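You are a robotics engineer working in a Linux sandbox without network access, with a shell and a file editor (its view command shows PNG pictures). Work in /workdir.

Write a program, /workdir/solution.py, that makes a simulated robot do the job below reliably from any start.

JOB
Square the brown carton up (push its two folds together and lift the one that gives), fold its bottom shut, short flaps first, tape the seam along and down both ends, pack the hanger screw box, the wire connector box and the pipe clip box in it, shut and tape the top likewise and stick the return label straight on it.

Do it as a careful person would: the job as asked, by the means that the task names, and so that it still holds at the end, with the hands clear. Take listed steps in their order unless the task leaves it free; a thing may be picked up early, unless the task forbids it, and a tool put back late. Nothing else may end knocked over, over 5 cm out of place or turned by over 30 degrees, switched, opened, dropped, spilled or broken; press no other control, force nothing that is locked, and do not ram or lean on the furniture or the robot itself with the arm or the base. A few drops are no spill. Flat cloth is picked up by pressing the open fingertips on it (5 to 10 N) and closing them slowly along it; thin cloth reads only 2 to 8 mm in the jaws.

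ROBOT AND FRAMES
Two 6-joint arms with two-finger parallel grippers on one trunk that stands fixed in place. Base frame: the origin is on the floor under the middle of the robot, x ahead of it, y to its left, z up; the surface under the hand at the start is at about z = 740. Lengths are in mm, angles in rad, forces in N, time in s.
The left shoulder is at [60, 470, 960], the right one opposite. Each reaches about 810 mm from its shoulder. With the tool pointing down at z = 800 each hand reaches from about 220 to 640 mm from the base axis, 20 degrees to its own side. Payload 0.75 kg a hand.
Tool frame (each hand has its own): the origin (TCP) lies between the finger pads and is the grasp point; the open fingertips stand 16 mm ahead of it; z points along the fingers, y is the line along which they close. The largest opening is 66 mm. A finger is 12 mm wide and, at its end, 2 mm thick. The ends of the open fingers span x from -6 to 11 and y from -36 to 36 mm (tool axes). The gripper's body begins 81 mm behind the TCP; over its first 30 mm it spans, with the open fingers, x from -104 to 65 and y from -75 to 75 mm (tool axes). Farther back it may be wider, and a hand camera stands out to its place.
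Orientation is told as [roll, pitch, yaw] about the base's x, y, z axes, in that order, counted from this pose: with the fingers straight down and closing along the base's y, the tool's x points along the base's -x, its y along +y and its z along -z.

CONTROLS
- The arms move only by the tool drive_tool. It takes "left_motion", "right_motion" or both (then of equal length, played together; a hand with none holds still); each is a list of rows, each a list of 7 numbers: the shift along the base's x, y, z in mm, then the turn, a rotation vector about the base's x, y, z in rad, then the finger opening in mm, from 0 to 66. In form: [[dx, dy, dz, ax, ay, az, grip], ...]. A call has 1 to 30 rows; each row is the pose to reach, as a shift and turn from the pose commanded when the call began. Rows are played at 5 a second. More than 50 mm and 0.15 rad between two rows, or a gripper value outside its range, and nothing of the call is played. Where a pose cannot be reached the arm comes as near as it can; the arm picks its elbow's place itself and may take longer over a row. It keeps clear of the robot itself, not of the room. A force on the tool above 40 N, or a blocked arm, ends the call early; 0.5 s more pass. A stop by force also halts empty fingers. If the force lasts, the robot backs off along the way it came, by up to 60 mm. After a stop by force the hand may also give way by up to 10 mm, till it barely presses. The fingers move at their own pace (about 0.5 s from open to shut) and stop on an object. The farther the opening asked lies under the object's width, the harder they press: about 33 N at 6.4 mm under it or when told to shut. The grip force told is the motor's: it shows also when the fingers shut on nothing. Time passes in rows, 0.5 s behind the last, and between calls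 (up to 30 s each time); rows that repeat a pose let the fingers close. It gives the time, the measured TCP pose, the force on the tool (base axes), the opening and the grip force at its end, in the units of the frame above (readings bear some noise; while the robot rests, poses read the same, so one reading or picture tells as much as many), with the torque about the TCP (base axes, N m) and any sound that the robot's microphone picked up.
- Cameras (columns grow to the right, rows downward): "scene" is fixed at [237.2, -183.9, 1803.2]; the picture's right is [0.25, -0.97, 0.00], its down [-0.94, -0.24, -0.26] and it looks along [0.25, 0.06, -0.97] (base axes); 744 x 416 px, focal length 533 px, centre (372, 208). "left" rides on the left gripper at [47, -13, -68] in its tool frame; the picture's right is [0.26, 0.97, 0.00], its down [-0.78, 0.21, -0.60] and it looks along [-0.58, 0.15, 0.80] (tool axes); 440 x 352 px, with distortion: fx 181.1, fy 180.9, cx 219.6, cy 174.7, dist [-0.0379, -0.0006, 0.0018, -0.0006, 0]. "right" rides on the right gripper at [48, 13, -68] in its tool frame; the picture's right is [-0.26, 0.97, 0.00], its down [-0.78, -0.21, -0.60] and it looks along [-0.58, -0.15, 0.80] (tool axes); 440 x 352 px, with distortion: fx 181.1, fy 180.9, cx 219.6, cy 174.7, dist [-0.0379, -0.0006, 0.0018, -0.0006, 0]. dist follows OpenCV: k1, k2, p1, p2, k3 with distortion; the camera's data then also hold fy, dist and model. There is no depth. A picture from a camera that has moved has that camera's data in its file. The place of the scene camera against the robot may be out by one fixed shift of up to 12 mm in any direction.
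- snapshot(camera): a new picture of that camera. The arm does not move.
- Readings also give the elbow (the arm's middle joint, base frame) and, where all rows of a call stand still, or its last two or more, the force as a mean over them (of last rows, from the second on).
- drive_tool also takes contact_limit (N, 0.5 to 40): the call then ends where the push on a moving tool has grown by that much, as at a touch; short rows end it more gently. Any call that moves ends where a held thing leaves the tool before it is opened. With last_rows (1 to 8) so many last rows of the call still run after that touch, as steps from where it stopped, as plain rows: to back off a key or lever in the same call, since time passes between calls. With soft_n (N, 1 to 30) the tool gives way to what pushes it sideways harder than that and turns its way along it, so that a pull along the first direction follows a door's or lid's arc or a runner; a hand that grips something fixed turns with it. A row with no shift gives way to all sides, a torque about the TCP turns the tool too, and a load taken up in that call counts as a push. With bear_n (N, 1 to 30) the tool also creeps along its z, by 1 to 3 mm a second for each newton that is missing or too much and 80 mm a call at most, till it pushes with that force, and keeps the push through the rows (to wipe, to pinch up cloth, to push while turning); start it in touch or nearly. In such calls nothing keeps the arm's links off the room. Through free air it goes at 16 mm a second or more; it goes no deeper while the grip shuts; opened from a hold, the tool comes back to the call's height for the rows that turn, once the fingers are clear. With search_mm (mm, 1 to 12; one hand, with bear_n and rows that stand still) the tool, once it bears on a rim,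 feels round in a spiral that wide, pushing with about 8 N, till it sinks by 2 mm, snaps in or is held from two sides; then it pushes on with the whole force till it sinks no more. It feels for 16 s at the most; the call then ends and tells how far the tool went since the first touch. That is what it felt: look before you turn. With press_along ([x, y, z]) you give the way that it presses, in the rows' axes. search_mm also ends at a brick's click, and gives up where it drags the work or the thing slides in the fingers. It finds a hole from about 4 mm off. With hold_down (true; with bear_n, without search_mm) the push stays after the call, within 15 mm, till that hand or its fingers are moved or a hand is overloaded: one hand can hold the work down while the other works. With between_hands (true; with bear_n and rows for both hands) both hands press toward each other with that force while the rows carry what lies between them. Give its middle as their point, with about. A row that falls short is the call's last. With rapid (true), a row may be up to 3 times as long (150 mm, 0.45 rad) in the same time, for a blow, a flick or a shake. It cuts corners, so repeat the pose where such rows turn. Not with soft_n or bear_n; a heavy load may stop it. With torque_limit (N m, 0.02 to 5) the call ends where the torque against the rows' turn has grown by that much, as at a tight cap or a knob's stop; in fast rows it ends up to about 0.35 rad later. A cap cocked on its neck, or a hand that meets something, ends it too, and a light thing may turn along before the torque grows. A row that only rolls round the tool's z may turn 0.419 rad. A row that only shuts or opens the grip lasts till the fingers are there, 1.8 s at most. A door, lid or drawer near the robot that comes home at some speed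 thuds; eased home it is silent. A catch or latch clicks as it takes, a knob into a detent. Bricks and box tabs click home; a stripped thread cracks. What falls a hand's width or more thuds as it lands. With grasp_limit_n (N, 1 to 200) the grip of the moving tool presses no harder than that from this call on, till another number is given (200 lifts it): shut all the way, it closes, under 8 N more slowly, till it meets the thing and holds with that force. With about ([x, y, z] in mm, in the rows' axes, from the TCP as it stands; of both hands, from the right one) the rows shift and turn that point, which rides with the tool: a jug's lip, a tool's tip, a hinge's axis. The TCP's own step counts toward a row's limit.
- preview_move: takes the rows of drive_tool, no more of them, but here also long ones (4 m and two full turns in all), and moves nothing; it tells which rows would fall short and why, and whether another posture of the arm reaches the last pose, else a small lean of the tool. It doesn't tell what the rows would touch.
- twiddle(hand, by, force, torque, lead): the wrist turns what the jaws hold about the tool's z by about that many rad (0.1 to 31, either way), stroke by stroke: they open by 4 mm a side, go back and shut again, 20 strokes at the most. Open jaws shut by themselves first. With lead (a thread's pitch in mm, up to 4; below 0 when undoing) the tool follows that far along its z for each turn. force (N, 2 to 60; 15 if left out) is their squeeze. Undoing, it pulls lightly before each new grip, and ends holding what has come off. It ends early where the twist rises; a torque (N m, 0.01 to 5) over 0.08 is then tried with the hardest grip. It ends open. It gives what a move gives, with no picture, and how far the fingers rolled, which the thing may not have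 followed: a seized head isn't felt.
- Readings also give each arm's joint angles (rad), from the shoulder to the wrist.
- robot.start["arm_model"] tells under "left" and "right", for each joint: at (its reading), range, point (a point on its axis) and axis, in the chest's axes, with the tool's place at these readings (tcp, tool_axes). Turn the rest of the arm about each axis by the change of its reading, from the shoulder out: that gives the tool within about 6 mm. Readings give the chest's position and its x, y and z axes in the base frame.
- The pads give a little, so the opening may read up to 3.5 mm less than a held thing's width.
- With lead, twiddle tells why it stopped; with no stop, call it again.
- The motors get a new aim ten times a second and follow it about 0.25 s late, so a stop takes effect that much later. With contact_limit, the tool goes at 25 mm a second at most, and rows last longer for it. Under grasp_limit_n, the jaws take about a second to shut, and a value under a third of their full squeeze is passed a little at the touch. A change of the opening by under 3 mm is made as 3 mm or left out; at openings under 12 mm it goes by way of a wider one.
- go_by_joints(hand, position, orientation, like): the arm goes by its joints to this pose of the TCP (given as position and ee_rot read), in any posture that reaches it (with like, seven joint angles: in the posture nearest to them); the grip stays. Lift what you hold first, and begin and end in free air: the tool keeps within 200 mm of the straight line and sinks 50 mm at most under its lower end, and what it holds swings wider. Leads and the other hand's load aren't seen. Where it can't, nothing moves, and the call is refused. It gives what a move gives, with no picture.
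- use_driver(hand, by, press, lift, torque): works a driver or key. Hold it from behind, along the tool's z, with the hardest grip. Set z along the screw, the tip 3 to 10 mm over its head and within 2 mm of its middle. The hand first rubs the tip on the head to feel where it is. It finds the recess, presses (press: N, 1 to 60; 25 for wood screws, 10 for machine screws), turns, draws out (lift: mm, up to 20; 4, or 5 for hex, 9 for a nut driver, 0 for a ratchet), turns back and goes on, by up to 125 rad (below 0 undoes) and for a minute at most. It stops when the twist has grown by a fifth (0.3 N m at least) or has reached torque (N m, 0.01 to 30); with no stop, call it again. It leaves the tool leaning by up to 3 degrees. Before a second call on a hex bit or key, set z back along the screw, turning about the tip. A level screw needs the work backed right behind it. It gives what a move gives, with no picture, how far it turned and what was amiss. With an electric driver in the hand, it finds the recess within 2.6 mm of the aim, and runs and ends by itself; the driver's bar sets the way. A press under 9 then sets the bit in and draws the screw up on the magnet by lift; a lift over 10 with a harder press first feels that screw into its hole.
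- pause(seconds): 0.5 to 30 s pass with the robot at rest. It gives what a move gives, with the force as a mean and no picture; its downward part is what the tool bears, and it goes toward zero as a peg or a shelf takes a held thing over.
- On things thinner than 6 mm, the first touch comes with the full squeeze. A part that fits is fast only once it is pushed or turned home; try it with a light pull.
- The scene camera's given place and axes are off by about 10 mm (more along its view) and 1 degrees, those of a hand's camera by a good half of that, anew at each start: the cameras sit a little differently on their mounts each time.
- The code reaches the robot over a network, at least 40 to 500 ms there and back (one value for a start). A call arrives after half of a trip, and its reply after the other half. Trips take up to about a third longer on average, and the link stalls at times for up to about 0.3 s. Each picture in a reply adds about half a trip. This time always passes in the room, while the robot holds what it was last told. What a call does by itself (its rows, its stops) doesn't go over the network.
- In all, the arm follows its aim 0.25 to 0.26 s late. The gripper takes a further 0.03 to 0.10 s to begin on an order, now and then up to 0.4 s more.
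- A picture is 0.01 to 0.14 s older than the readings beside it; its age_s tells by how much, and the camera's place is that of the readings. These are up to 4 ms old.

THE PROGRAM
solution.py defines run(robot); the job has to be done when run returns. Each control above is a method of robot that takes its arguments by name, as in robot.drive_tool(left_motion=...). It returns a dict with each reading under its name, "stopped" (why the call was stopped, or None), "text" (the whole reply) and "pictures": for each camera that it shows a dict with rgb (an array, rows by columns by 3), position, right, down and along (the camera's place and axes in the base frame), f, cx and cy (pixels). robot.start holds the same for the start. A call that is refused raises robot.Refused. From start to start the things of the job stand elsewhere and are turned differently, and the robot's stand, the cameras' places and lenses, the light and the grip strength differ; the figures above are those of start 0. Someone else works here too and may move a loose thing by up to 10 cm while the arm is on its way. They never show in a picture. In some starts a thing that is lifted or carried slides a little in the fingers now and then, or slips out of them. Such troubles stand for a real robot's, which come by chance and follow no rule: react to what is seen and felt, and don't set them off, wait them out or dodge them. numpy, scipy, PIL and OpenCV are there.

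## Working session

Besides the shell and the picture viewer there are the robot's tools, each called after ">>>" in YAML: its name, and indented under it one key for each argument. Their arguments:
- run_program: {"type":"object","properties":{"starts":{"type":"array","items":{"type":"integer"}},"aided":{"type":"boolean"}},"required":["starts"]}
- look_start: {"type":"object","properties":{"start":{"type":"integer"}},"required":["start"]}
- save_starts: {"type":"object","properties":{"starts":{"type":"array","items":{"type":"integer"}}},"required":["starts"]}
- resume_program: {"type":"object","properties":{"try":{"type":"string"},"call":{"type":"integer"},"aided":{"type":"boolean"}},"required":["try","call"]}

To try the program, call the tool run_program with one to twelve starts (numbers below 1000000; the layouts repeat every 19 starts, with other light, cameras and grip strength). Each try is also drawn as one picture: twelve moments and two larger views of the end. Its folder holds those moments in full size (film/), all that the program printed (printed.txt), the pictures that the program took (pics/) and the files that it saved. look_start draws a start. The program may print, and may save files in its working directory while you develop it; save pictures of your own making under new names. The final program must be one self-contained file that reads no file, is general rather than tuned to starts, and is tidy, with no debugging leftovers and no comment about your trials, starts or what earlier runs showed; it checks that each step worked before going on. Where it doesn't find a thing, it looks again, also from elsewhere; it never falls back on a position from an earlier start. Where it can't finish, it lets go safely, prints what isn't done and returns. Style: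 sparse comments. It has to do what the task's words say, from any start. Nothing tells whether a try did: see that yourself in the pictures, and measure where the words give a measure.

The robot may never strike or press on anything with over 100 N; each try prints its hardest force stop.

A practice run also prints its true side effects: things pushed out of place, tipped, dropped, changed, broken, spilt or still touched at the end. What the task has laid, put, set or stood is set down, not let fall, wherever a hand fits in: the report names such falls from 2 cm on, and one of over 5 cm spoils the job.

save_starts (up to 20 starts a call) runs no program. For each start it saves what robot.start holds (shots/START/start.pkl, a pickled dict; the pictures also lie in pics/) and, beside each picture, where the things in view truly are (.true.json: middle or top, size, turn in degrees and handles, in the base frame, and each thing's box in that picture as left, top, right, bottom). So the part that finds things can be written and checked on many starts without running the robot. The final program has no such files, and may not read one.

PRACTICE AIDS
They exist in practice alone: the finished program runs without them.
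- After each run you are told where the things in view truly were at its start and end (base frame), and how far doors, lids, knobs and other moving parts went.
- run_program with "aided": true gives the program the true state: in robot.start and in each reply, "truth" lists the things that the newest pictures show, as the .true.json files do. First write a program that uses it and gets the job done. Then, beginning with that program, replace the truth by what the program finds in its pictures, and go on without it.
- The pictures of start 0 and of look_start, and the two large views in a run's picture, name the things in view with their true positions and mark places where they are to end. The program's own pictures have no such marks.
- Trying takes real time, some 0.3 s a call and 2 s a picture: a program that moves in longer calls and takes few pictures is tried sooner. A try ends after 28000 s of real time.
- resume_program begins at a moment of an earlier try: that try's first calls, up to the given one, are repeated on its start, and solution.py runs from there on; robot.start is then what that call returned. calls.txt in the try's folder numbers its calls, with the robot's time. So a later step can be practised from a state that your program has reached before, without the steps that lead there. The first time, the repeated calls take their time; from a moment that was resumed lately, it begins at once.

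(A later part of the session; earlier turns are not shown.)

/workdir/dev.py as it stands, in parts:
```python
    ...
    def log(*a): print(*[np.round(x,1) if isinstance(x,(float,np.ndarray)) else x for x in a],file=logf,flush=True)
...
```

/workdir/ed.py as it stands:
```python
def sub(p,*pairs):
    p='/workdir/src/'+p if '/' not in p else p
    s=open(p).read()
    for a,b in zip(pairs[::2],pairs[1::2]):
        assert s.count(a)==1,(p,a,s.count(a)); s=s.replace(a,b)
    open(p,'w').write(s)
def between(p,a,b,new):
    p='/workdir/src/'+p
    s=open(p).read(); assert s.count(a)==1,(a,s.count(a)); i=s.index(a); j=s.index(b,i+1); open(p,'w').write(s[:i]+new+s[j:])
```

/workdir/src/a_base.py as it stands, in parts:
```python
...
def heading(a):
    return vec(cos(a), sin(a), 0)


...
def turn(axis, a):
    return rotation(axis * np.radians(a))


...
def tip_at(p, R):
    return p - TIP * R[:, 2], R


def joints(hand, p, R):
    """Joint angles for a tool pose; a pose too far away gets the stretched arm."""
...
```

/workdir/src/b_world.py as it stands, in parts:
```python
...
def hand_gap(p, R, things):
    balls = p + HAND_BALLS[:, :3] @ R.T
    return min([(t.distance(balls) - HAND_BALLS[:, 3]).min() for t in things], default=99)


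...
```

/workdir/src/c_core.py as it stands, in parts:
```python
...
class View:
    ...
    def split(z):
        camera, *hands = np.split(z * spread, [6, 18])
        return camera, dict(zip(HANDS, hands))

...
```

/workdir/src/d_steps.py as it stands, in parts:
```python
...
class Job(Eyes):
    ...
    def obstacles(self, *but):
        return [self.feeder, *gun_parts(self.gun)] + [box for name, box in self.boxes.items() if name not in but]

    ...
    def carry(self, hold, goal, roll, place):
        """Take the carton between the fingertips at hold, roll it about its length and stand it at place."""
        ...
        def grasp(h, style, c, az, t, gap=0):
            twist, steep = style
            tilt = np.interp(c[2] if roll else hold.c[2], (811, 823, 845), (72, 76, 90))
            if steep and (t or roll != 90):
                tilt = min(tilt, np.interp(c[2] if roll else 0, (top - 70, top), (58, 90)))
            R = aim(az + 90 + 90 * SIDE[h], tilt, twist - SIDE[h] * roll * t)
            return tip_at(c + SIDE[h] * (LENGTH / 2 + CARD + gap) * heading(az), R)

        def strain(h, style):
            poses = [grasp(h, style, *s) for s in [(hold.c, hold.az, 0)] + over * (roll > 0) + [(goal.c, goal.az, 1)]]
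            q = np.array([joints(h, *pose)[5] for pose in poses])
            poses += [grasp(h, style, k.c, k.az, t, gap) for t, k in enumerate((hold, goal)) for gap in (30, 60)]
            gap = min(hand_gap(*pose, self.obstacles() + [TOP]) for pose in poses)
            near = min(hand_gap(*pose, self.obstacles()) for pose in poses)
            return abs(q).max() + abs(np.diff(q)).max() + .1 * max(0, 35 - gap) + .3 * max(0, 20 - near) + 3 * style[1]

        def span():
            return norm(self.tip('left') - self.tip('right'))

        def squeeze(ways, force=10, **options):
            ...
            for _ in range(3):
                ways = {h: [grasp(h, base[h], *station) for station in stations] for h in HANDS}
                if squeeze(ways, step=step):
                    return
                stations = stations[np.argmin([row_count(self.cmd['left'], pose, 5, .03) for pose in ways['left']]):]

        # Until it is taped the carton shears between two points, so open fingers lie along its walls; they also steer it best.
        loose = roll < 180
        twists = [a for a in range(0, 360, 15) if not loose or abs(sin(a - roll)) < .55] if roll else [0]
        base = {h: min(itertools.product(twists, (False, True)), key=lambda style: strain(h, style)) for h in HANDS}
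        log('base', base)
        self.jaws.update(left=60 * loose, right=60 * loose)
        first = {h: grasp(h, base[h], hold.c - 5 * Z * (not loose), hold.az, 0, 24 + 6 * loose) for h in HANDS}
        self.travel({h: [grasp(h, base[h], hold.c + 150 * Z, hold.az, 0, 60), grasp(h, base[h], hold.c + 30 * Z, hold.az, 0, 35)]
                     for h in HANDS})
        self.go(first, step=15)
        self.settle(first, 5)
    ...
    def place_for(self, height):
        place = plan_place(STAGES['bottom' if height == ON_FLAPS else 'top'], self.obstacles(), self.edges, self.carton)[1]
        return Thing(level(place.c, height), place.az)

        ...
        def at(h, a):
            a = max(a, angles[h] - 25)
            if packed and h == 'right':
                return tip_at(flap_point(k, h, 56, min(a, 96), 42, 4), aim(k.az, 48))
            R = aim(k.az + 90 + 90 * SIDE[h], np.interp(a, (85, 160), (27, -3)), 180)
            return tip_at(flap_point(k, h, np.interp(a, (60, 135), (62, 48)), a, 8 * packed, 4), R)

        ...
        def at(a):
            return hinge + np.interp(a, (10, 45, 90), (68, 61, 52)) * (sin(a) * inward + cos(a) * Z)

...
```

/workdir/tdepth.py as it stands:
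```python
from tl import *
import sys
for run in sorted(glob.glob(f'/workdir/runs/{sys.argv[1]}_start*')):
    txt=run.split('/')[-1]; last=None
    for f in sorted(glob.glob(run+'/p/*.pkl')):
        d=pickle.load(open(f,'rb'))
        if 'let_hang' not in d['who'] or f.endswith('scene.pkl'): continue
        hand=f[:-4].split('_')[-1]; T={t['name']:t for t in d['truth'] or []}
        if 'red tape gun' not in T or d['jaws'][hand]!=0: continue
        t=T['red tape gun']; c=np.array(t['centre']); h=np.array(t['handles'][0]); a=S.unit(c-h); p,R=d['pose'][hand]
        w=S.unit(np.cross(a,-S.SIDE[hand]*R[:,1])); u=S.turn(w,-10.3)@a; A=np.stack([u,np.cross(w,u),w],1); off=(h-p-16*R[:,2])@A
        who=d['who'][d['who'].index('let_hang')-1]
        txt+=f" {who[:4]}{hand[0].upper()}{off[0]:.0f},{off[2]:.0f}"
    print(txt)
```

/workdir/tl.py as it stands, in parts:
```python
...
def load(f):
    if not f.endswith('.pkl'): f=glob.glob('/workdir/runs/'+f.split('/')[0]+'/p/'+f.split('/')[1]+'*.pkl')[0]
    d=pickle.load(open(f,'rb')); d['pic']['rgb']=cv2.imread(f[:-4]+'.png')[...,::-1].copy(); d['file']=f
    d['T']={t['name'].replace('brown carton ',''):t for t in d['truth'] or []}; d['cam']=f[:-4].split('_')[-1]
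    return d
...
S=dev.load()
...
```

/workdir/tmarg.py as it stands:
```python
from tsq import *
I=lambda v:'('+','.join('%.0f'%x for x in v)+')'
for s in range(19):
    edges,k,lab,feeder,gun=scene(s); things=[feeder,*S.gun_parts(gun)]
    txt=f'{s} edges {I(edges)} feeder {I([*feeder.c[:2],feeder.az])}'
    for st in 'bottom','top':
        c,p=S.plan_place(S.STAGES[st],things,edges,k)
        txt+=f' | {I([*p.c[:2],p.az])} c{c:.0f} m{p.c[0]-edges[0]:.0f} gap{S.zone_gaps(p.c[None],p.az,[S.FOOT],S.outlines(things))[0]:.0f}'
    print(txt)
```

```bash
cd /workdir && for s in 49 39; do sed -n '/^== 8/,/^== 9/p' runs/124_start$s/log.txt | sed -n '/== strip1/,/== pass1/p' | head -42 | grep -v 'held share' | cut -c1-110 | sed 's/  */ /g' | tr '\n' ' ' | sed 's/#/\n#/g'; echo; done
```

```text
== strip1 @call 588 pics 92 clock 1017 real 1420 cpu 91 
#589 R(424,-218,1044) lag(2,13,19) F(0,0,2) g22  ((-12, 150, 18), []) est (-3,-2,131) g22 
#591 R(426,-210,1012) lag(2,1,10) F(1,1,2) g22  ((-12, 100, 18), []) est (-15,-1,101) g22 off [-9.1 2. 19.1] [128.5 -28.6 222.6] 
#593 R(427,-209,973) lag(2,2,8) F(2,0,2) g22 {'heard': 'rip'}  ((-12, 60, 18), ['rip']) est (-16,1,66) g22 
#594 R(428,-209,959) lag(-1,1,-0) F(2,-1,5) g22  ((-12, 39, 18), []) est (-21,3,61) g22 
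#595 R(427,-237,951) lag(-0,-2,6) F(8,5,-5) g22 {'heard': 'rip'}  ((20, 39, 18), ['rip']) est (7,0,56) g22 
#596 R(427,-269,951) lag(-0,-2,6) F(8,2,-5) g22 {'heard': 'rip'}  ((52, 39, 18), ['rip']) est (39,0,55) g22 
#597 R(428,-307,947) lag(0,-1,2) F(1,1,3) g22  ((84, 39, 16), []) est (75,1,55) g22 
#598 R(427,-339,935) lag(1,-1,1) F(-0,2,4) g22 {'heard': 'snap, rip'}  ((114, 33, 14), ['snap, rip']) est (103,0,56) g22 
#599 R(424,-384,906) lag(5,-2,8) F(-7,3,0) g22  ((152, 33, 9), []) est (143,-6,40) g22 
#600 L(431,84,861) lag(-11,2,-0) F(-7,4,28) g66 bear24 
#601 R(425,-379,875) lag(5,-2,7) F(-5,1,2) g22  ((141, 23, 4), []) est (133,-3,29) g22 
#602 R(431,-376,876) lag(-2,-3,6) F(1,-5,-3) g22 bear4 {'heard': 'rip'}  ((0,), ['rip']) est (131,10,30) g22 
#603 R(424,-374,885) lag(-2,-2,12) F(6,-5,-15) g22 bear4  ((46,), []) est (128,3,38) g22 
#604 R(424,-374,883) lag(-3,-0,5) F(2,-4,2) g22 bear4  ((28,), []) est (128,3,35) g22 
#605 R(420,-373,857) lag(-0,-1,6) F(-4,-4,4) g22 bear4 {'heard': 'rip, snap, rip'}  ((10,), ['rip, snap, rip']) est (128,-0,9) g22 
#606 R(413,-204,1062) lag(1,-13,-1) F(-8,-7,-8) g23 {'heard': 'rip'}  ((123, 29, 60), ['rip']) est (114,-19,29) g23 
#607 R(417,-280,1190) lag(-1,-11,14) F(-7,-4,-12) g23 {'heard': 'snap'}  ((245, 140, 70), ['snap']) est (230,-17,144) g23 == pass1 @call 607 pics 94 clock 1051 real 1477 cpu 92 == strip1 @call 747 pics 124 clock 1288 real 1838 cpu 107 
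#748 R(421,-213,1043) lag(2,11,19) F(1,2,2) g22  ((-12, 150, 18), []) est (-5,-2,131) g22 
== strip1 @call 539 pics 85 clock 931 real 1353 cpu 82 
#540 R(378,-229,1046) lag(2,3,9) F(0,0,1) g23  ((-12, 150, 18), []) est (-5,-3,133) g23 
#542 R(380,-220,1015) lag(3,2,7) F(1,-2,1) g23  ((-12, 100, 18), []) est (-14,-3,104) g23 off [-6.9 2.9 17.3] [ 81. -40. 243.] 
#544 R(383,-217,985) lag(-0,2,3) F(1,-0,4) g23  ((-12, 60, 18), []) est (-15,4,72) g23 
#545 R(383,-217,974) lag(-0,2,3) F(2,1,4) g22  ((-12, 50, 18), []) est (-15,4,62) g22 
#546 R(383,-216,965) lag(-0,1,3) F(2,-1,4) g22  ((-12, 40, 18), []) est (-17,4,53) g22 
#547 R(383,-215,957) lag(-1,1,1) F(1,0,5) g22 {'heard': 'rip'}  ((-12, 30, 18), ['rip']) est (-19,4,47) g22 
#548 R(383,-215,937) lag(-1,0,-0) F(2,-0,5) g23  ((-12, 9, 18), []) est (-20,3,29) g23 
#549 R(382,-245,933) lag(-0,-3,3) F(8,4,-4) g23 {'heard': 'rip'}  ((20, 9, 18), ['rip']) est (9,1,26) g23 
#550 R(380,-277,933) lag(-0,-2,4) F(7,2,-3) g23 {'heard': 'rip'}  ((52, 9, 18), ['rip']) est (42,1,25) g23 
#551 R(379,-314,927) lag(-1,-1,1) F(1,2,3) g23 {'heard': 'rip'}  ((84, 9, 16), ['rip']) est (76,1,26) g23 
#552 R(373,-347,918) lag(3,-2,2) F(-6,4,4) g23 {'heard': 'rip'}  ((114, 9, 14), ['rip']) est (105,-4,25) g23 
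#553 R(373,-392,893) lag(4,-3,5) F(-6,3,1) g23  ((152, 9, 9), []) est (145,-2,17) g23 
#554 L(394,68,859) lag(-10,3,1) F(-7,7,29) g66 bear24 
#555 R(370,-389,885) lag(4,-0,5) F(-5,2,1) g23  ((141, 22, 4), []) est (135,-5,30) g23 
#556 R(377,-380,885) lag(-2,-9,5) F(3,-6,-6) g23 bear4 {'heard': 'rip'}  ((0,), ['rip']) est (126,8,30) g23 
#557 R(373,-379,897) lag(-3,-0,9) F(7,-6,-14) g23 bear4  ((46,), []) est (126,5,41) g23 
#558 R(371,-379,891) lag(-4,-0,3) F(4,-6,1) g23 bear4  ((28,), []) est (126,4,34) g23 
#559 R(367,-379,866) lag(-2,0,4) F(-3,-5,2) g23 bear4 {'heard': 'rip, snap, rip'}  ((10,), ['rip, snap, rip']) est (126,1,10) g23 
#560 R(370,-208,1063) lag(-1,2,17) F(-8,-8,-11) g23 {'heard': 'snap'}  ((119, 27, 60), ['snap']) est (124,-13,24) g23 
#561 R(367,-282,1194) lag(0,-9,10) F(-7,-3,-13) g23 
```

```bash
cd /workdir && grep -n '!!\|{.[lrt]' runs/124_start{38,39,43,44,48,49,54}/log.txt | grep -v "{'heard" | sed 's/runs.124_start//; s/log.txt://' | sed -E "s/lag\([^)]*\) F\([^)]*\)//g; s/out of reach, approached as far as the arm can//; s/\(1 is at the shoulder\)//" | cut -c1-210 | head -60; grep -m1 edges runs/124_start44/log.txt
```

```text
38/149:base {'left': (240, False), 'right': (120, False)}
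38/427:base {'left': (315, True), 'right': (60, False)}
38/921:base {'left': (0, False), 'right': (0, False)}
38/1137:base {'left': (0, False), 'right': (0, False)}
39/129:base {'left': (240, False), 'right': (120, False)}
39/404:base {'left': (300, False), 'right': (60, False)}
39/791:base {'left': (0, False), 'right': (0, False)}
43/133:base {'left': (240, False), 'right': (120, False)}
43/408:base {'left': (270, False), 'right': (60, False)}
43/454:base {'left': (0, False), 'right': (0, False)}
43/913:base {'left': (0, False), 'right': (0, False)}
44/94:#98 L(237,-89,813)  g54 !!stopped in row 3 (left hand): the force on the tool passed its limit a
44/180:base {'left': (120, False), 'right': (120, False)}
44/190:#179 L(336,-145,874)  g60 R(356,-414,945)  g60 bear10 !!stopped in row 7 (left hand): the force on the tool passed its limit a
44/191:#180 L(338,-142,899)  g60 R(355,-415,967)  g60 bear10 !!stopped in row 8 (left hand): the force on the tool passed its limit a
44/192:#181 L(320,-74,974)  g60 R(341,-262,971)  g60 bear10 {'left hand ': 'row 27 (row 27: joint 6 at its end ; short by 0.0 mm and 0.087 rad
44/195:#182 L(320,-74,974)  g60 R(343,-273,989)  g60 {'left hand ': 'row 1 (row 1: joint 6 at its end ; short by 22.0 mm and 0.017 rad)
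44/200:base {'left': (120, False), 'right': (120, False)}
44/210:#196 L(335,-2,957)  g60 R(350,-281,966)  g60 bear10 {'left hand ': 'row 26 (row 26: joint 6 at its end ; short by 0.0 mm and 0.087 rad
44/211:#197 L(337,-2,960)  g60 R(343,-280,967)  g60 bear10 {'left hand ': 'row 1 (row 1: joint 6 at its end ; short by 8.0 mm and 0.035 rad)'
44/212:#198 L(341,1,961)  g60 R(336,-278,967)  g60 bear10 {'left hand ': 'row 1 (row 1: joint 6 at its end ; short by 9.0 mm and 0.035 rad)'
44/213:#199 L(354,11,959)  g60 R(337,-267,969)  g60 bear10 {'left hand ': 'row 1 (row 1: joint 6 at its end ; short by 14.0 mm and 0.017 rad)
44/214:#200 L(361,19,956)  g60 R(347,-259,971)  g60 bear10 {'left hand ': 'row 1 (row 1: joint 6 at its end ; short by 15.0 mm and 0.035 rad)
44/215:#201 L(364,24,954)  g60 R(354,-254,972)  g60 bear10 {'left hand ': 'row 1 (row 1: joint 6 at its end ; short by 14.0 mm and 0.035 rad)
44/222:#208 L(307,139,975)  g60 R(320,-255,985)  g60 {'left hand ': 'row 5 (row 5: joint 6 at its end ; short by 14.0 mm and 0.017 rad)
44/229:base {'left': (0, False), 'right': (0, False)}
44/498:base {'left': (210, True), 'right': (60, False)}
44/509:#439 L(329,96,888)  g0 R(369,-181,893)  g0 bear10 {'left hand ': 'row 5 (row 5: joint 6 at its end ; short by 9.0 mm and 0.052 rad)'
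44/510:#440 L(328,96,887)  g0 R(364,-181,877)  g0 bear10 {'left hand ': 'row 1 (row 1: joint 6 at its end ; short by 12.0 mm and 0.087 rad)
44/511:#441 L(328,96,885)  g0 R(360,-182,866)  g0 bear10 {'left hand ': 'row 1 (row 1: joint 6 at its end ; short by 12.0 mm and 0.087 rad)
44/512:#442 L(321,99,828)  g0 R(355,-180,814)  g0 bear8 !!stopped in row 13 (right hand): the force on the tool passed its limit
44/518:#448 L(323,144,896)  g0 R(364,-233,900)  g0 {'left hand ': 'row 4 (row 4: joint 6 at its end ; short by 25.0 mm and 0.017 rad)
44/525:base {'left': (0, True), 'right': (0, False)}
44/539:#467 L(320,100,830)  g60 R(358,-181,835)  g60 !!stopped in row 7 (right hand): the force on the tool passed its limit 
44/566:base {'left': (0, True), 'right': (0, False)}
44/613:base {'left': (0, True), 'right': (0, False)}
44/661:base {'left': (0, True), 'right': (0, False)}
44/708:base {'left': (0, False), 'right': (0, False)}
44/926:#779 L(300,320,878)  g22 bear4 {'left hand ': "row 3 (row 3: the arm would meet the robot's body; short by 2.0 mm and 0.0 rad)", 'the l
44/928:#780 L(300,320,878)  g22 bear4 {'left hand ': "row 1 (row 1: the arm would meet the robot's body; short by 6.0 mm and 0.0 rad)", 'the l
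44/930:#781 L(325,175,1041)  g22 {'the left forearm leant on something, up to 8 N': '', 'heard': 'rip, rip'}
44/978:base {'left': (0, False), 'right': (0, True)}
48/147:base {'left': (240, False), 'right': (120, False)}
48/422:base {'left': (315, True), 'right': (60, False)}
48/811:base {'left': (0, False), 'right': (0, False)}
49/141:base {'left': (240, False), 'right': (120, False)}
49/164:base {'left': (0, False), 'right': (0, False)}
49/435:base {'left': (300, False), 'right': (60, False)}
49/540:base {'left': (0, False), 'right': (0, False)}
49/837:base {'left': (0, False), 'right': (0, False)}
49/1053:base {'left': (0, False), 'right': (0, False)}
54/177:base {'left': (285, False), 'right': (120, False)}
54/457:base {'left': (300, False), 'right': (60, False)}
54/503:base {'left': (0, False), 'right': (0, False)}
54/867:base {'left': (0, False), 'right': (0, False)}
  edges (186,286) carton (380,-308,744) 97 label (526,-131,815) 27 gun (440,-676,740) 13 ['(244,-111)', '(347,-63)', '(417,109)']
```

```bash
cd /workdir && sed -n '1,3p;30,128p' runs/124_start44/log.txt | grep -v '^#' | cut -c1-150 | head -40; sed -n '88,100p' runs/124_start44/log.txt | cut -c1-150; sed -n '495,565p' runs/124_start44/log.txt | grep -v '^#' | cut -c1-140; python3 tmarg.py 2>&1 | tail -22
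```

```text
== 0 clear the table @call 0 pics 0 clock 0 real 0 cpu 1
   share 0.40 [416.7 111.5 120.2]
   share 0.15 [606.9 -92.6 132.9]
   share 0.47 [417.2 109.4 119. ]
   share 0.74 [ 353.3 -713.8   13.3]
  edges (186,286) carton (380,-308,744) 97 label (526,-131,815) 27 gun (440,-676,740) 13 ['(244,-111)', '(347,-63)', '(417,109)']
room 9217.2 3835.7
   share 0.77 [ 354.3 -713.4   13.7]
   gun off by [ 0.8 91.   0. ] 0.4
   share 0.50 [ 351.9 -806.5   15.7]
   share 0.80 [ 352.  -806.4   15.7]
   gun off by [-2.9  0.9  0. ] 2.4
   share 0.45 [416.  109.8 118.8]
   share 0.55 [346.1 -63.1 106.6]
   share 0.53 [ 243.4 -110.4  112. ]
Trouble: an arm was stopped on its way.

   share 0.60 [ 526.1 -131.3   27.5]
   share 0.36 [328.9 244.1  -0. ]
   share 0.26 [ 151.9 -309.5   89.9]
   share 0.26 [ 154.5 -317.3   91.1]
   share 0.67 [328.8 244.3  -0.4]
   share 0.56 [624.  247.5 179.7]
   share 0.47 [522.8 248.2   0.5]
   share 0.79 [ 351.8 -807.7   15.5]
  edges (186,218) carton (379,-308,744) 97 label (526,-131,815) 28 gun (437,-766,740) 15 ['(329,244)', '(624,248)', '(523,248)']
room 5109.4 1773.5
== 1 square the carton up @call 121 pics 35 clock 227 real 360 cpu 58
  lying (379,-307,744) 97 ang 2 [2.0] err (-1,-3,-1)
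flat [30304, 4165, 6804]
  lying (380,-307,744) 97 ang 2 [2.0] err ?
#92 L(243,-110,814) lag(2,-6,0) F(-6,16,2) g66
#93 L(246,-112,805) lag(-1,-5,-3) F(-2,9,2) g66
#94 L(244,-112,803) lag(-1,-3,-4) F(2,-5,3) g66
#95 L(245,-111,777) lag(-2,-4,-5) F(1,2,5) g66 cont18
#96 L(244,-112,776) lag(-2,-3,-5) F(2,-8,6) g54
#97 L(241,-103,822) lag(-0,-13,29) F(1,-2,-11) g54
#98 L(237,-89,813) lag(307,235,119) F(-4,12,-3) g54 !!stopped in row 3 (left hand): the force on the tool passed its limit a
Trouble: an arm was stopped on its way.

#99 L(236,-89,923) lag(-4,5,20) F(2,-3,-10) g54
#100 R(261,-569,1090) lag(0,-0,-0) F(0,-0,-0) g56
#101 R(260,-571,1090) lag(-0,1,0) F(2,-1,3) g56
#103 L(331,234,931) lag(-12,9,-10) F(9,-10,-4) g54
== 3 turn it over @call 428 pics 75 clock 761 real 1097 cpu 89
  standing (327,-22,875) 86 moved (2,-3) err ? l90 r97 f89 b90 [91.2]
base {'left': (210, True), 'right': (60, False)}
span 252.4 [array([128.6,   8.5, -12.4]), array([-123.7,   12.7,   -4.1])]
  standing (337,-38,793) 99 moved (2,2) err (1,5,-1) l0/1 r0/0 f0 b0/-0 [91.2]
  standing (342,-39,793) 97 moved (5,-1) err (1,4,-1) l0/1 r0/0 f0 b0/-0 [91.2]
  standing (342,-39,793) 98 moved (1,-0) err ? l0 r0 f0 b0 []
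== 4 open its top @call 453 pics 79 clock 811 real 1163 cpu 94
  standing (344,-42,793) 98 moved (1,-3) err ? l0 r0 f0 b*1 []
excess 1669.0 (335,-40,793) 95
base {'left': (0, True), 'right': (0, False)}
span 251.2 [array([123.8,   5.3,  -8.9]), array([-127.1,   11.4,   -1.1])]
  standing (347,-40,793) 97 moved (12,-0) err (1,1,-1) l0/1 r0/0 f0/1 b1 [91.2]
  standing (341,-39,793) 96 moved (-6,2) err (2,4,-1) l0/1 r0/0 f0 b1/-0 [91.2]
SLIDE from (344,-42,793) 98 to (335,-40,793) 95
  standing (342,-38,793) 97 moved (2,1) err ? l0 r0 f0 b1 []
  standing (350,-37,793) 95 moved (8,1) err ? l0 r0 f0 b*-20 []
== 5 pack the wire connector box @call 493 pics 84 clock 884 real 1246 cpu 101
  standing (349,-35,793) 95 moved (-1,1) err ? l0 r0 f0 b-20 []
excess 2358.1 (335,-40,793) 95
0 edges (288,352) feeder (643,-75,-17) | (400,-60,90) c0 m112 gap67 | (395,10,90) c0 m107 gap72
1 edges (276,452) feeder (629,92,14) | (395,-60,90) c0 m119 gap62 | (390,0,90) c0 m114 gap64
2 edges (232,446) feeder (593,42,-36) | (370,-60,90) c3 m138 gap40 | (370,0,95) c10 m138 gap43
3 edges (280,302) feeder (629,-62,-4) | (395,-60,90) c0 m115 gap68 | (390,0,90) c0 m110 gap73
4 edges (280,236) feeder (601,-32,9) | (390,-60,90) c0 m110 gap40 | (380,-20,90) c175 m100 gap50
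5 edges (328,450) feeder (634,80,0) | (425,-40,90) c93 m97 gap46 | (415,10,90) c271 m87 gap56
6 edges (184,306) feeder (538,-123,28) | (360,40,80) c169 m176 gap21 | (350,50,95) c145 m166 gap26
7 edges (226,252) feeder (571,-152,-17) | (355,-60,90) c6 m129 gap40 | (355,-20,95) c20 m129 gap36
8 edges (326,354) feeder (545,-10,-6) | (365,-60,90) c3303 m39 gap12 | (365,0,90) c3349 m39 gap12
9 edges (290,430) feeder (573,75,2) | (390,-80,90) c125 m100 gap22 | (385,0,90) c129 m95 gap23
10 edges (286,334) feeder (589,22,-20) | (385,-60,90) c99 m99 gap26 | (385,0,90) c72 m99 gap26
11 edges (342,432) feeder (665,77,-17) | (430,-40,90) c333 m88 gap59 | (420,10,90) c615 m78 gap69
12 edges (284,356) feeder (584,-20,0) | (390,-60,90) c21 m106 gap32 | (385,0,90) c13 m101 gap36
13 edges (278,402) feeder (618,25,24) | (395,-60,90) c0 m117 gap43 | (390,0,90) c0 m112 gap48
14 edges (274,400) feeder (521,5,31) | (355,-150,90) c1140 m81 gap13 | (335,-40,95) c3105 m61 gap8
15 edges (274,400) feeder (654,-67,-22) | (395,-60,90) c0 m121 gap80 | (390,0,90) c0 m116 gap85
16 edges (234,354) feeder (534,-20,0) | (345,-60,90) c81 m111 gap26 | (350,-20,95) c189 m116 gap16
17 edges (286,356) feeder (584,-20,0) | (390,-60,90) c28 m104 gap32 | (390,0,90) c19 m104 gap32
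18 edges (328,450) feeder (634,80,0) | (425,-40,90) c93 m97 gap46 | (415,10,90) c271 m87 gap56
```

View /workdir/runs/124_start44/film.png

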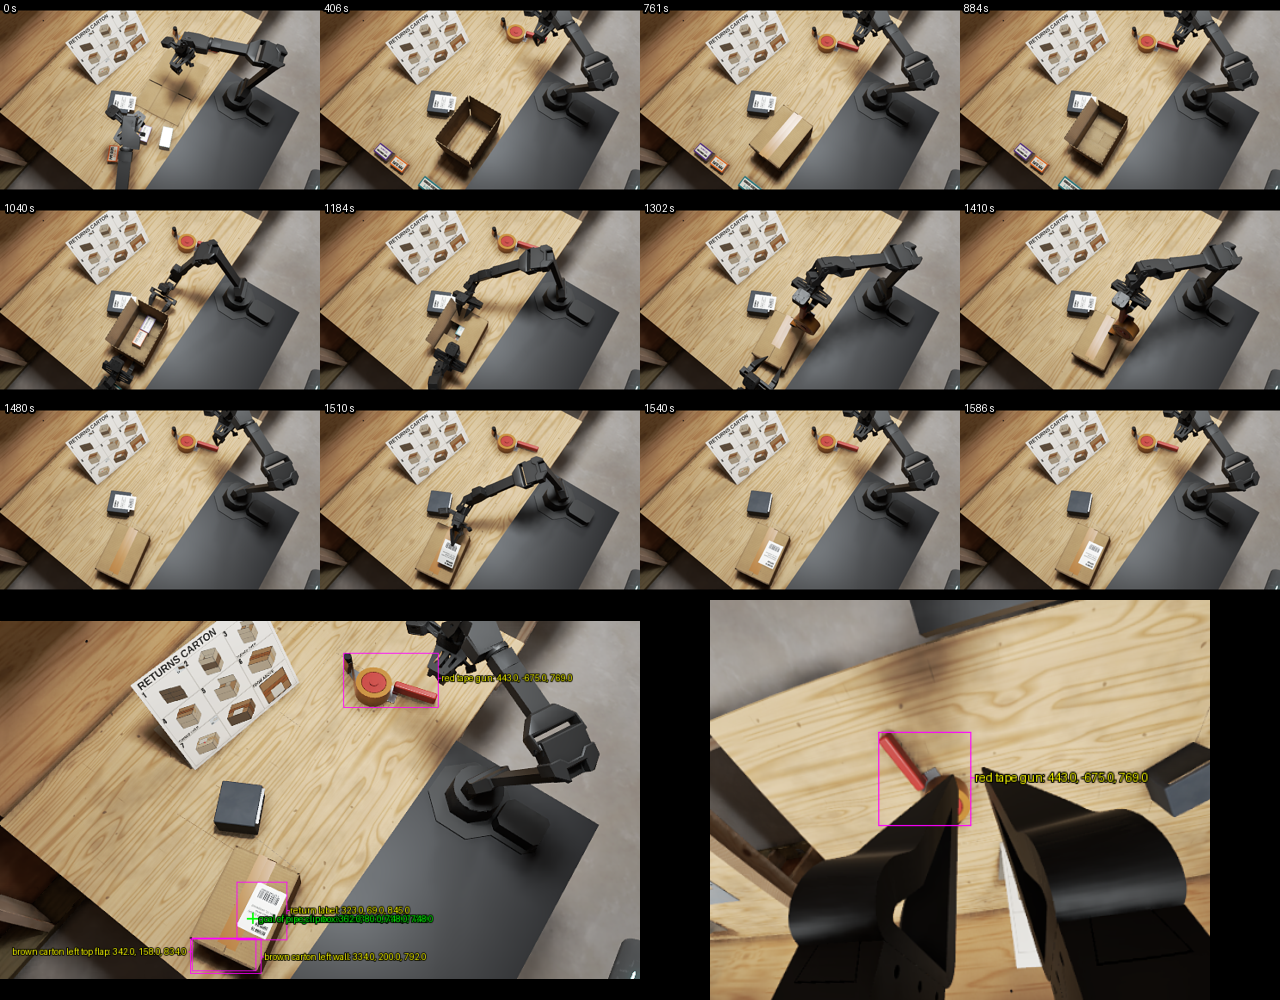

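```bash
cd /workdir && cp -r src src_bak_2100 && cat > /tmp/e1.py <<'EOF'
from ed import sub
f='src/d_steps.py'
sub(f,"""            twist, steep = style
            tilt = np.interp(c[2] if roll else hold.c[2], (811, 823, 845), (72, 76, 90))
            if steep and (t or roll != 90):
                tilt = min(tilt, np.interp(c[2] if roll else 0, (top - 70, top), (58, 90)))
            R = aim(az + 90 + 90 * SIDE[h], tilt, twist - SIDE[h] * roll * t)
            return tip_at(c + SIDE[h] * (LENGTH / 2 + CARD + gap) * heading(az), R)

        def strain(h, style):
            poses = [grasp(h, style, *s) for s in [(hold.c, hold.az, 0)] + over * (roll > 0) + [(goal.c, goal.az, 1)]]
            q = np.array([joints(h, *pose)[5] for pose in poses])
            poses += [grasp(h, style, k.c, k.az, t, gap) for t, k in enumerate((hold, goal)) for gap in (30, 60)]
            gap = min(hand_gap(*pose, self.obstacles() + [TOP]) for pose in poses)
            near = min(hand_gap(*pose, self.obstacles()) for pose in poses)
            return abs(q).max() + abs(np.diff(q)).max() + .1 * max(0, 35 - gap) + .3 * max(0, 20 - near) + 3 * style[1]
""","""            twist, steep = style
            tilt = np.interp(c[2] if roll else hold.c[2], (811, 823, 845), (72, 76, 90))
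            more = max(0, tilt - np.interp(c[2] if roll else 0, (top - 70, top), (58, 90))) if steep and (t or roll != 90) else 0
            R = aim(az + 90 + 90 * SIDE[h], tilt - more * (not loose), twist - SIDE[h] * roll * t)
            if loose:
                R = min((R @ turn(Y, a) for a in (more, -more)), key=lambda R: R[2, 2])
            return tip_at(c + SIDE[h] * (LENGTH / 2 + CARD + gap) * heading(az), R)

        def strain(h, style):
            ends = [[(k.c + up * Z, k.az, t, gap) for up, gap in ((150, 60), (30, 60), (0, 30), (0, 0))] for t, k in enumerate((hold, goal))]
            poses = [grasp(h, style, *s) for s in ends[0] + over * (roll > 0) + ends[1][::-1]]
            q = np.array([joints(h, *pose)[5] for pose in poses])
            near = min(hand_gap(*pose, self.obstacles()) for pose in poses)
            gap = min(near, *(hand_gap(*pose, [TOP]) for pose in poses))
            log('style', h, style, np.round(q, 1), round(gap), round(near)) if getattr(self, 'styles', 0) else 0
            return (abs(q).max() + 40 * np.clip(abs(q).max() - 2.7, 0, .5) + 4 * abs(np.diff(q)).max() * (abs(np.diff(q)).max() > 2)
                    + abs(np.diff(q)).max() + .1 * max(0, 35 - gap) + .3 * max(0, 20 - near) + 3 * style[1])
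""",
"""        twists = [a for a in range(0, 360, 15) if not loose or abs(sin(a - roll)) < .55] if roll else [0]""",
"""        twists = [a for a in range(0, 360, 15) if not loose or abs(sin(a - roll)) < .55]""")
EOF
PYTHONPATH=. python3 /tmp/e1.py; cat tl.py | head -30; cat > tcarry.py <<'EOF'
from tl import *
import sys
class Stop(Exception): pass
def job(run,step):
    fs=sorted(glob.glob(f'/workdir/runs/{run}/st_*.pkl'),key=lambda f:int(f.split('/st_')[1].split('_')[0]))
    d=[d for d in (pickle.load(open(f,'rb')) for f in fs) if d['stepname'].startswith(step)][0]
    j=S.Job.__new__(S.Job); j.__dict__.update(d); j.styles=int(sys.argv[1])
    def stop(*a,**k): raise Stop
    j.travel=stop; return j
S.log=lambda *a: print(*a) if a[0] in('style','base') else 0
T=S.Thing
for run,c,az in (('124_start41',(377,-206),94),('124_start42',(352,-291),94),('124_start44',(321,-313),93),('124_start45',(318,-230),95))[int(sys.argv[2]):int(sys.argv[3])]:
    j=job(run,'1'); j.carton=T((*c,744),az); p=j.place_for(S.ON_FLAPS); print(run,p.c,p.az,[b.c[:2] for b in j.boxes.values()])
    try: j.carry(T((*c,847),az),T(p.at(0,18),p.az),90,p)
    except Stop: pass
EOF
python3 tcarry.py 1 2 4 | grep -v right, | grep -v 'style right'
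```

```text
"""Test data loader."""
import cv2,numpy as np,pickle,glob,os,json
from mont import mont
np.set_printoptions(precision=1,suppress=True,linewidth=200)
def load(f):
    if not f.endswith('.pkl'): f=glob.glob('/workdir/runs/'+f.split('/')[0]+'/p/'+f.split('/')[1]+'*.pkl')[0]
    d=pickle.load(open(f,'rb')); d['pic']['rgb']=cv2.imread(f[:-4]+'.png')[...,::-1].copy(); d['file']=f
    d['T']={t['name'].replace('brown carton ',''):t for t in d['truth'] or []}; d['cam']=f[:-4].split('_')[-1]
    return d
def proj(pic,p):
    d=(np.asarray(p,float)-pic['position'])@np.array([pic['right'],pic['down'],pic['along']]).T
    return d[...,:2]/d[...,2:]*pic['f']+(pic['cx'],pic['cy'])
def crop(im,c,r,s):
    cx,cy=int(c[0]),int(c[1]); i=cv2.copyMakeBorder(im,400,400,400,400,0)
    return cv2.resize(i[cy+400-r:cy+400+r,cx+400-r:cx+400+r],None,fx=s,fy=s,interpolation=cv2.INTER_CUBIC)

if os.path.exists('/workdir/v/a.png'): os.remove('/workdir/v/a.png')
import dev,time
S=dev.load()
def true_standing(d,guess):
    T=d['T']; cs=[]
    for n,t in T.items():
        if n.endswith('flap') and 'axis' in t and abs(t['axis'][2])<.2:
            pv=np.array(t['pivot'],float); a=S.azimuth(t['axis']); long=n.split()[0] in('front','back')
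            if long:
                az=S.wrap(a-90,180)+90; f=S.heading(az-90); cs.append((pv-np.sign((pv-guess.c)@f)*87*f,az))
    if not cs: return None,{}
    k=S.Thing(np.mean([c for c,_ in cs],0),np.mean([a for _,a in cs])); ang={}
    up='bottom' if guess.c[2]>850 else 'top'
    for n in ('left','right','front','back'):
124_start44 [340. -60. 875.] 90 [array([328.8, 244.3]), array([624. , 247.5]), array([522.8, 248.2])]Traceback (most recent call last):
  File "/workdir/tcarry.py", line 14, in <module>
    try: j.carry(T((*c,847),az),T(p.at(0,18),p.az),90,p)
         ~~~~~~~^^^^^^^^^^^^^^^^^^^^^^^^^^^^^^^^^^^^^^^^
  File "/workdir/src/d_steps.py", line 397, in carry
    spot = self.lifting_spot(hold) if roll == 90 else hold.c
           ~~~~~~~~~~~~~~~~~^^^^^^
  File "/workdir/src/d_steps.py", line 391, in lifting_spot
    log('lifting', I(k.c), I(centres[cost.argmin()]), reach[cost.argmin()], gap[cost.argmin()])
                   ^
NameError: name 'I' is not defined
```

```bash
cd /workdir && sed -i 's/^T=S.Thing/T=S.Thing; S.I=lambda v:v/' tcarry.py && python3 tcarry.py 1 2 4 | grep -v 'style right' | cut -c1-130
```

```text
124_start44 [340. -60. 875.] 90 [array([328.8, 244.3]), array([624. , 247.5]), array([522.8, 248.2])]
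style left (60, False) [-2.7 -2.5 -2.5 -2.5 -2.7 -2.6 -3.1  2.6  2.1  2.3  2.3  2.3  1.9] 37 38
style left (60, True) [-2.7 -2.5 -2.5 -2.5 -2.7 -2.6 -3.1  2.6  2.1  1.6  1.7  1.7  1.9] 37 79
style left (75, False) [-2.4 -2.2 -2.2 -2.3 -2.4 -2.3 -2.9  2.9  2.4  2.5  2.6  2.5  2.2] 32 34
style left (75, True) [-2.4 -2.2 -2.2 -2.3 -2.4 -2.3 -2.9  2.9  2.4  1.9  2.   1.9  2.2] 32 77
style left (90, False) [-2.1 -1.9 -1.9 -2.  -2.1 -2.1 -2.6 -3.1  2.6  2.8  2.8  2.8  2.4] 30 32
style left (90, True) [-2.1 -1.9 -1.9 -2.  -2.1 -2.1 -2.6 -3.1  2.6  2.2  2.3  2.3  2.4] 30 78
style left (105, False) [-1.9 -1.7 -1.7 -1.7 -1.9 -1.8 -2.3 -2.9  2.9  3.1  3.1  3.   2.7] 32 34
style left (105, True) [-1.9 -1.7 -1.7 -1.7 -1.9 -1.8 -2.3 -2.9  2.9  2.7  2.7  2.6  2.7] 32 84
style left (120, False) [-1.6 -1.4 -1.4 -1.5 -1.6 -1.6 -2.1 -2.6 -3.1 -3.  -2.9 -3.   2.9] 37 38
style left (120, True) [-1.6 -1.4 -1.4 -1.5 -1.6 -1.6 -2.1 -2.6 -3.1 -3.  -3.   3.1  2.9] 37 87
style left (240, False) [ 0.5  0.7  0.7  0.6  0.5  0.5  0.  -0.5 -1.  -0.9 -0.8 -0.9 -1.2] 0 0
style left (240, True) [ 0.5  0.7  0.7  0.6  0.5  0.5  0.  -0.5 -1.  -1.5 -1.5 -1.4 -1.2] 37 53
style left (255, False) [ 0.7  0.9  0.9  0.9  0.7  0.8  0.3 -0.3 -0.8 -0.6 -0.6 -0.6 -1. ] -8 -8
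style left (255, True) [ 0.7  0.9  0.9  0.9  0.7  0.8  0.3 -0.3 -0.8 -1.2 -1.2 -1.2 -1. ] 32 47
style left (270, False) [ 1.   1.2  1.2  1.1  1.   1.1  0.5  0.  -0.5 -0.3 -0.3 -0.4 -0.7] -10 -10
style left (270, True) [ 1.   1.2  1.2  1.1  1.   1.1  0.5  0.  -0.5 -0.9 -0.9 -0.9 -0.7] 30 51
style left (285, False) [ 1.3  1.5  1.5  1.4  1.3  1.3  0.8  0.3 -0.3 -0.1 -0.1 -0.1 -0.5] -8 -8
style left (285, True) [ 1.3  1.5  1.5  1.4  1.3  1.3  0.8  0.3 -0.3 -0.5 -0.4 -0.5 -0.5] 32 64
style left (300, False) [ 1.5  1.7  1.7  1.7  1.5  1.6  1.1  0.5  0.   0.2  0.2  0.2 -0.2] 5 5
style left (300, True) [ 1.5  1.7  1.7  1.7  1.5  1.6  1.1  0.5  0.   0.1  0.1 -0.  -0.2] 37 64
base {'left': (240, True), 'right': (120, False)}
124_start45 [350. -60. 875.] 90 [array([360., 210.]), array([480., 210.]), array([585., 210.])]
style left (60, False) [-2.6 -2.3 -2.3 -2.4 -2.5 -2.6 -3.1  2.7  2.1  2.3  2.3  2.2  1.9] 34 34
style left (60, True) [-2.6 -2.3 -2.3 -2.4 -2.5 -2.6 -3.1  2.7  2.1  1.6  1.7  1.7  1.9] 37 43
style left (75, False) [-2.3 -2.1 -2.1 -2.1 -2.3 -2.3 -2.8  2.9  2.4  2.5  2.5  2.5  2.1] 30 30
style left (75, True) [-2.3 -2.1 -2.1 -2.1 -2.3 -2.3 -2.8  2.9  2.4  1.9  1.9  1.9  2.1] 32 43
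style left (90, False) [-2.  -1.8 -1.8 -1.8 -2.  -2.1 -2.6 -3.1  2.7  2.8  2.8  2.8  2.4] 28 28
style left (90, True) [-2.  -1.8 -1.8 -1.8 -2.  -2.1 -2.6 -3.1  2.7  2.2  2.3  2.2  2.4] 30 43
style left (105, False) [-1.8 -1.6 -1.6 -1.6 -1.8 -1.8 -2.3 -2.8  2.9  3.   3.1  3.   2.7] 30 30
style left (105, True) [-1.8 -1.6 -1.6 -1.6 -1.8 -1.8 -2.3 -2.8  2.9  2.7  2.7  2.6  2.7] 32 43
style left (120, False) [-1.5 -1.3 -1.3 -1.3 -1.5 -1.5 -2.1 -2.6 -3.1 -3.  -3.  -3.   2.9] 34 34
style left (120, True) [-1.5 -1.3 -1.3 -1.3 -1.5 -1.5 -2.1 -2.6 -3.1 -3.1 -3.1  3.1  2.9] 37 43
style left (240, False) [ 0.6  0.8  0.8  0.8  0.6  0.6  0.  -0.5 -1.  -0.9 -0.9 -0.9 -1.3] 0 0
style left (240, True) [ 0.6  0.8  0.8  0.8  0.6  0.6  0.  -0.5 -1.  -1.5 -1.5 -1.5 -1.3] 37 43
style left (255, False) [ 0.9  1.1  1.1  1.   0.9  0.8  0.3 -0.2 -0.7 -0.6 -0.6 -0.6 -1. ] -8 -8
style left (255, True) [ 0.9  1.1  1.1  1.   0.9  0.8  0.3 -0.2 -0.7 -1.3 -1.2 -1.2 -1. ] 32 43
style left (270, False) [ 1.1  1.3  1.3  1.3  1.1  1.1  0.6  0.  -0.5 -0.4 -0.3 -0.4 -0.7] -11 -11
style left (270, True) [ 1.1  1.3  1.3  1.3  1.1  1.1  0.6  0.  -0.5 -0.9 -0.9 -0.9 -0.7] 30 43
style left (285, False) [ 1.4  1.6  1.6  1.6  1.4  1.3  0.8  0.3 -0.2 -0.1 -0.1 -0.1 -0.5] -8 -8
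style left (285, True) [ 1.4  1.6  1.6  1.6  1.4  1.3  0.8  0.3 -0.2 -0.5 -0.5 -0.5 -0.5] 32 43
style left (300, False) [ 1.6  1.8  1.8  1.8  1.6  1.6  1.1  0.6  0.   0.2  0.2  0.1 -0.2] 0 0
style left (300, True) [ 1.6  1.8  1.8  1.8  1.6  1.6  1.1  0.6  0.   0.1  0.1 -0.  -0.2] 37 43
base {'left': (240, True), 'right': (120, False)}
```

```bash
cd /workdir && for r in runs/12[1-4]_start*; do echo "${r##*/}: $(grep -B1 '^== strip2' $r/log.txt | grep held | sed 's/ *held share//' | tr '\n' ' ') | $(grep -A7 '^== pass1' $r/log.txt | grep held | sed 's/ *held share//' | tr '\n' ' ')"; done | sed 's/  */ /g' | grep '\['; for n in 121 122 123; do python3 tdepth.py $n | grep -o '^[0-9_a-z]*\|tapeL[-0-9,]*' | tr '\n' ' '; done
```

```text
124_start38: 0.84 [ 27.2 -38.9 -0.6 -3. ] 0.81 [ 30.9 -35. -0.4 1. ] | 0.56 [24.4 12.9 1.4 -8.9] 0.55 [26.6 15.7 1.6 -8.6] 0.55 [27. 13.1 -0.3 -8.3] 0.54 [24.3 17.2 0.1 -7.2] 0.56 [24.5 16.8 0.8 -9.3] 
124_start39: 0.85 [ 23.3 -33. -0.4 1.5] 0.87 [ 23.2 -24.9 -0.8 0. ] | 0.57 [20.4 10.9 0.1 -5.3] 0.51 [23.4 10.1 0.7 -4.7] 
124_start42: 0.86 [ 23.9 -33.5 0. -1.7] | 0.59 [ 24.9 12.9 2. -10.2] 
124_start43: 0.76 [ 30.5 -43.4 -0.4 -3.6] 0.76 [ 32.1 -41.9 0.1 0.7] | 0.54 [22.3 22. 0.6 -4.1] 0.58 [25.5 24.3 0.2 -6.7] 0.64 [30.7 15.5 -3.8 6.9] 
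124_start44: 0.77 [ 29.7 -36.6 0. -4.6] 0.80 [ 27.2 -35.1 -0.1 -3.8] | 0.47 [30.9 11.9 -0.4 -3. ] 0.47 [28.6 10.3 0.3 -3.9] 
124_start48: 0.77 [ 30.4 -35.6 0.4 2.4] 0.74 [ 28.3 -35. 0.2 3.7] | 0.50 [26.6 15.3 1.1 -9.5] 0.50 [29.2 14. 0.9 -9.7] 
124_start49: 0.73 [ 34.1 -46.6 -0.1 0.8] 0.78 [ 32.5 -16.7 -1.8 10. ] | 0.63 [27.3 18.7 2.4 -8.7] 0.52 [38.7 6.7 2.5 -9.1] 0.50 [27.2 11.4 -2.4 -6.3] 0.52 [24.7 10.7 -1.7 -4.8] 
124_start52: 0.82 [ 12.9 -29. -1.3 -24.6] | 0.67 [11.7 13.2 0.3 2.9] 
124_start54: 0.77 [ 30.6 -36.1 0.7 1.5] 0.77 [ 31.7 -32.8 0. 0.3] | 0.64 [29.3 14.2 0.5 -5.2] 0.63 [30.7 14.5 0.6 -6.7] 
121_start26 122_start26 123_start20 
```

```bash
cd /workdir && cat > tsnd.py <<'EOF'
import re,glob,sys
for f in sorted(glob.glob(f'/workdir/runs/{sys.argv[1]}_start*/log.txt')):
    txt=''
    for l in open(f):
        if l.startswith('== strip'): txt+='\n  '+f.split('/')[-2][4:]+' '+l[8]+' '
        m=re.match(r"\s+\(\(([-\d, ]*)\), \[(.*)\]\) est \((-?\d+),(-?\d+),(-?\d+)\)(?: true \((-?\d+),(-?\d+),(-?\d+)\))?",l)
        if m:
            a=[int(x) for x in m[1].split(',') if x.strip()]; s=''.join(w[0] for w in re.findall('rip|snap',m[2])) or '.'
            if len(a)==3 and (a[1]>=100 or (a[0]==-12 and s=='.')): continue
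            if len(a)==3 and a[0]==20: txt+=f'u{a[1]} '
            if len(a)==3 and a[0]==141: txt+='| '
            txt+=s+(f'{m[7]},{m[8]}' if m[6] and len(sys.argv)>2 else '')+' '
            if len(a)==1 and a[0]==0: txt+=f'(e{m[3]}'+(f'/{m[6]}' if m[6] else '')+') '
        if l.startswith('Trouble'): txt+=' !'+l[9:-2]
    print(txt[1:])
EOF
python3 tsnd.py 124 | grep -v '^$' | grep -v 'start4[56]\|start42'
```

```text
  start38 1 r r u19 r r r r . | . r (e127) . . r s 
  start38 2 r r u19 r r r r . | . r (e134) . . r s 
  start38 1 r r u19 r r . r r | . . (e128) . . srsr rs 
  start38 2 r u29 r r r r r | . r (e135) . . rsr s  !some of the seam is bare
  start38 1 r u9 r r r r r | . . (e125) . . . srs  !some of the seam is bare
  start38 1 r r u19 r r r r r | . . (e125) . . . sr  !some of the seam is bare
  start38 1 r u9 r r r r r | . r (e125) . . rsr s 
  start39 1 r u9 r r r r r | . r (e128) . . r s 
  start39 2 r r u29 r r r r . | . . (e131) r r . s 
  start39 1 r u9 r r r r . | . r (e126) . . rsr s 
  start39 2 r r u29 r r r r . | . r (e129) . r sr s 
!the carton slipped from the hands !an arm was stopped on its way !an arm was stopped on its way !an arm was stopped on its way !an arm was stopped on its way !an arm was stopped on its way !an arm was stopped on its way
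!the carton slipped from the hands
  start43 1 r u9 r r r r . | . . (e114) . . r sr 
  start43 2 r u29 r r r . r | . . (e136) . r r s 
  start43 1 r u9 r r . sr . | . . (e120) . . . srs 
  start43 2 r u19 r r r r r | . r (e134) . . r srs  !some of the seam is bare
  start43 1 r u19 r r . r . | . . (e123) . r rsr rs 
!an arm was stopped on its way !the carton slipped from the hands
  start44 1 r u9 r r r r rr | . . (e137) . r r s 
  start44 2 r r u19 r r r r . | . r (e135) . . r s 
  start44 1 r u9 r r r r r | . r (e136) r . r srsrs 
  start44 2 r r u19 r r r r . | . sr (e130) r . . rr 
!an arm was stopped on its way !the carton is not where it stood
!the front flap would not go down
  start48 1 r r u9 r r r r r | . r (e124) . . r s 
  start48 2 r u19 r r r r r | . . (e130) . r r s 
  start48 1 r u29 r r . r . | . r (e127) . . rsr s 
  start48 2 r r u19 r r r r r | . r (e128) . . rsr s 
  start49 1 r r u19 r r r r . | . . (e129) . r . s 
  start49 2 r r u19 r r r r r | . . (e135) r . r s 
  start49 1 r u39 r r . sr . | . r (e131) . . rsr r 
  start49 2 r u19 r r r r . | . r (e132) r . r srs  !some of the seam is bare
  start49 1 r r u19 r r r . sr | . r (e129) . . . srs  !some of the seam is bare
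  start49 1 r r u19 r r r r . | . . (e130) . . rsr s 
  start52 1 r u19 r r r r . | . r (e129) . . r s 
  start52 2 rs  !the tape gun slipped from the fingers !the tape gun is not to be seen !the tape gun is not to be seen !the tape gun is not to be seen !the tape gun is not to be seen !the tape gun is not to be seen
  start54 1 r r u9 r r r r . | . . (e115) . . r s 
  start54 2 r u19 r r r r r | . r (e130) . . r s 
  start54 1 r r u9 r r r r . | . r (e128) . r rsr s 
  start54 2 r u-1 r r r r r | . r (e131) r . r srs 
```

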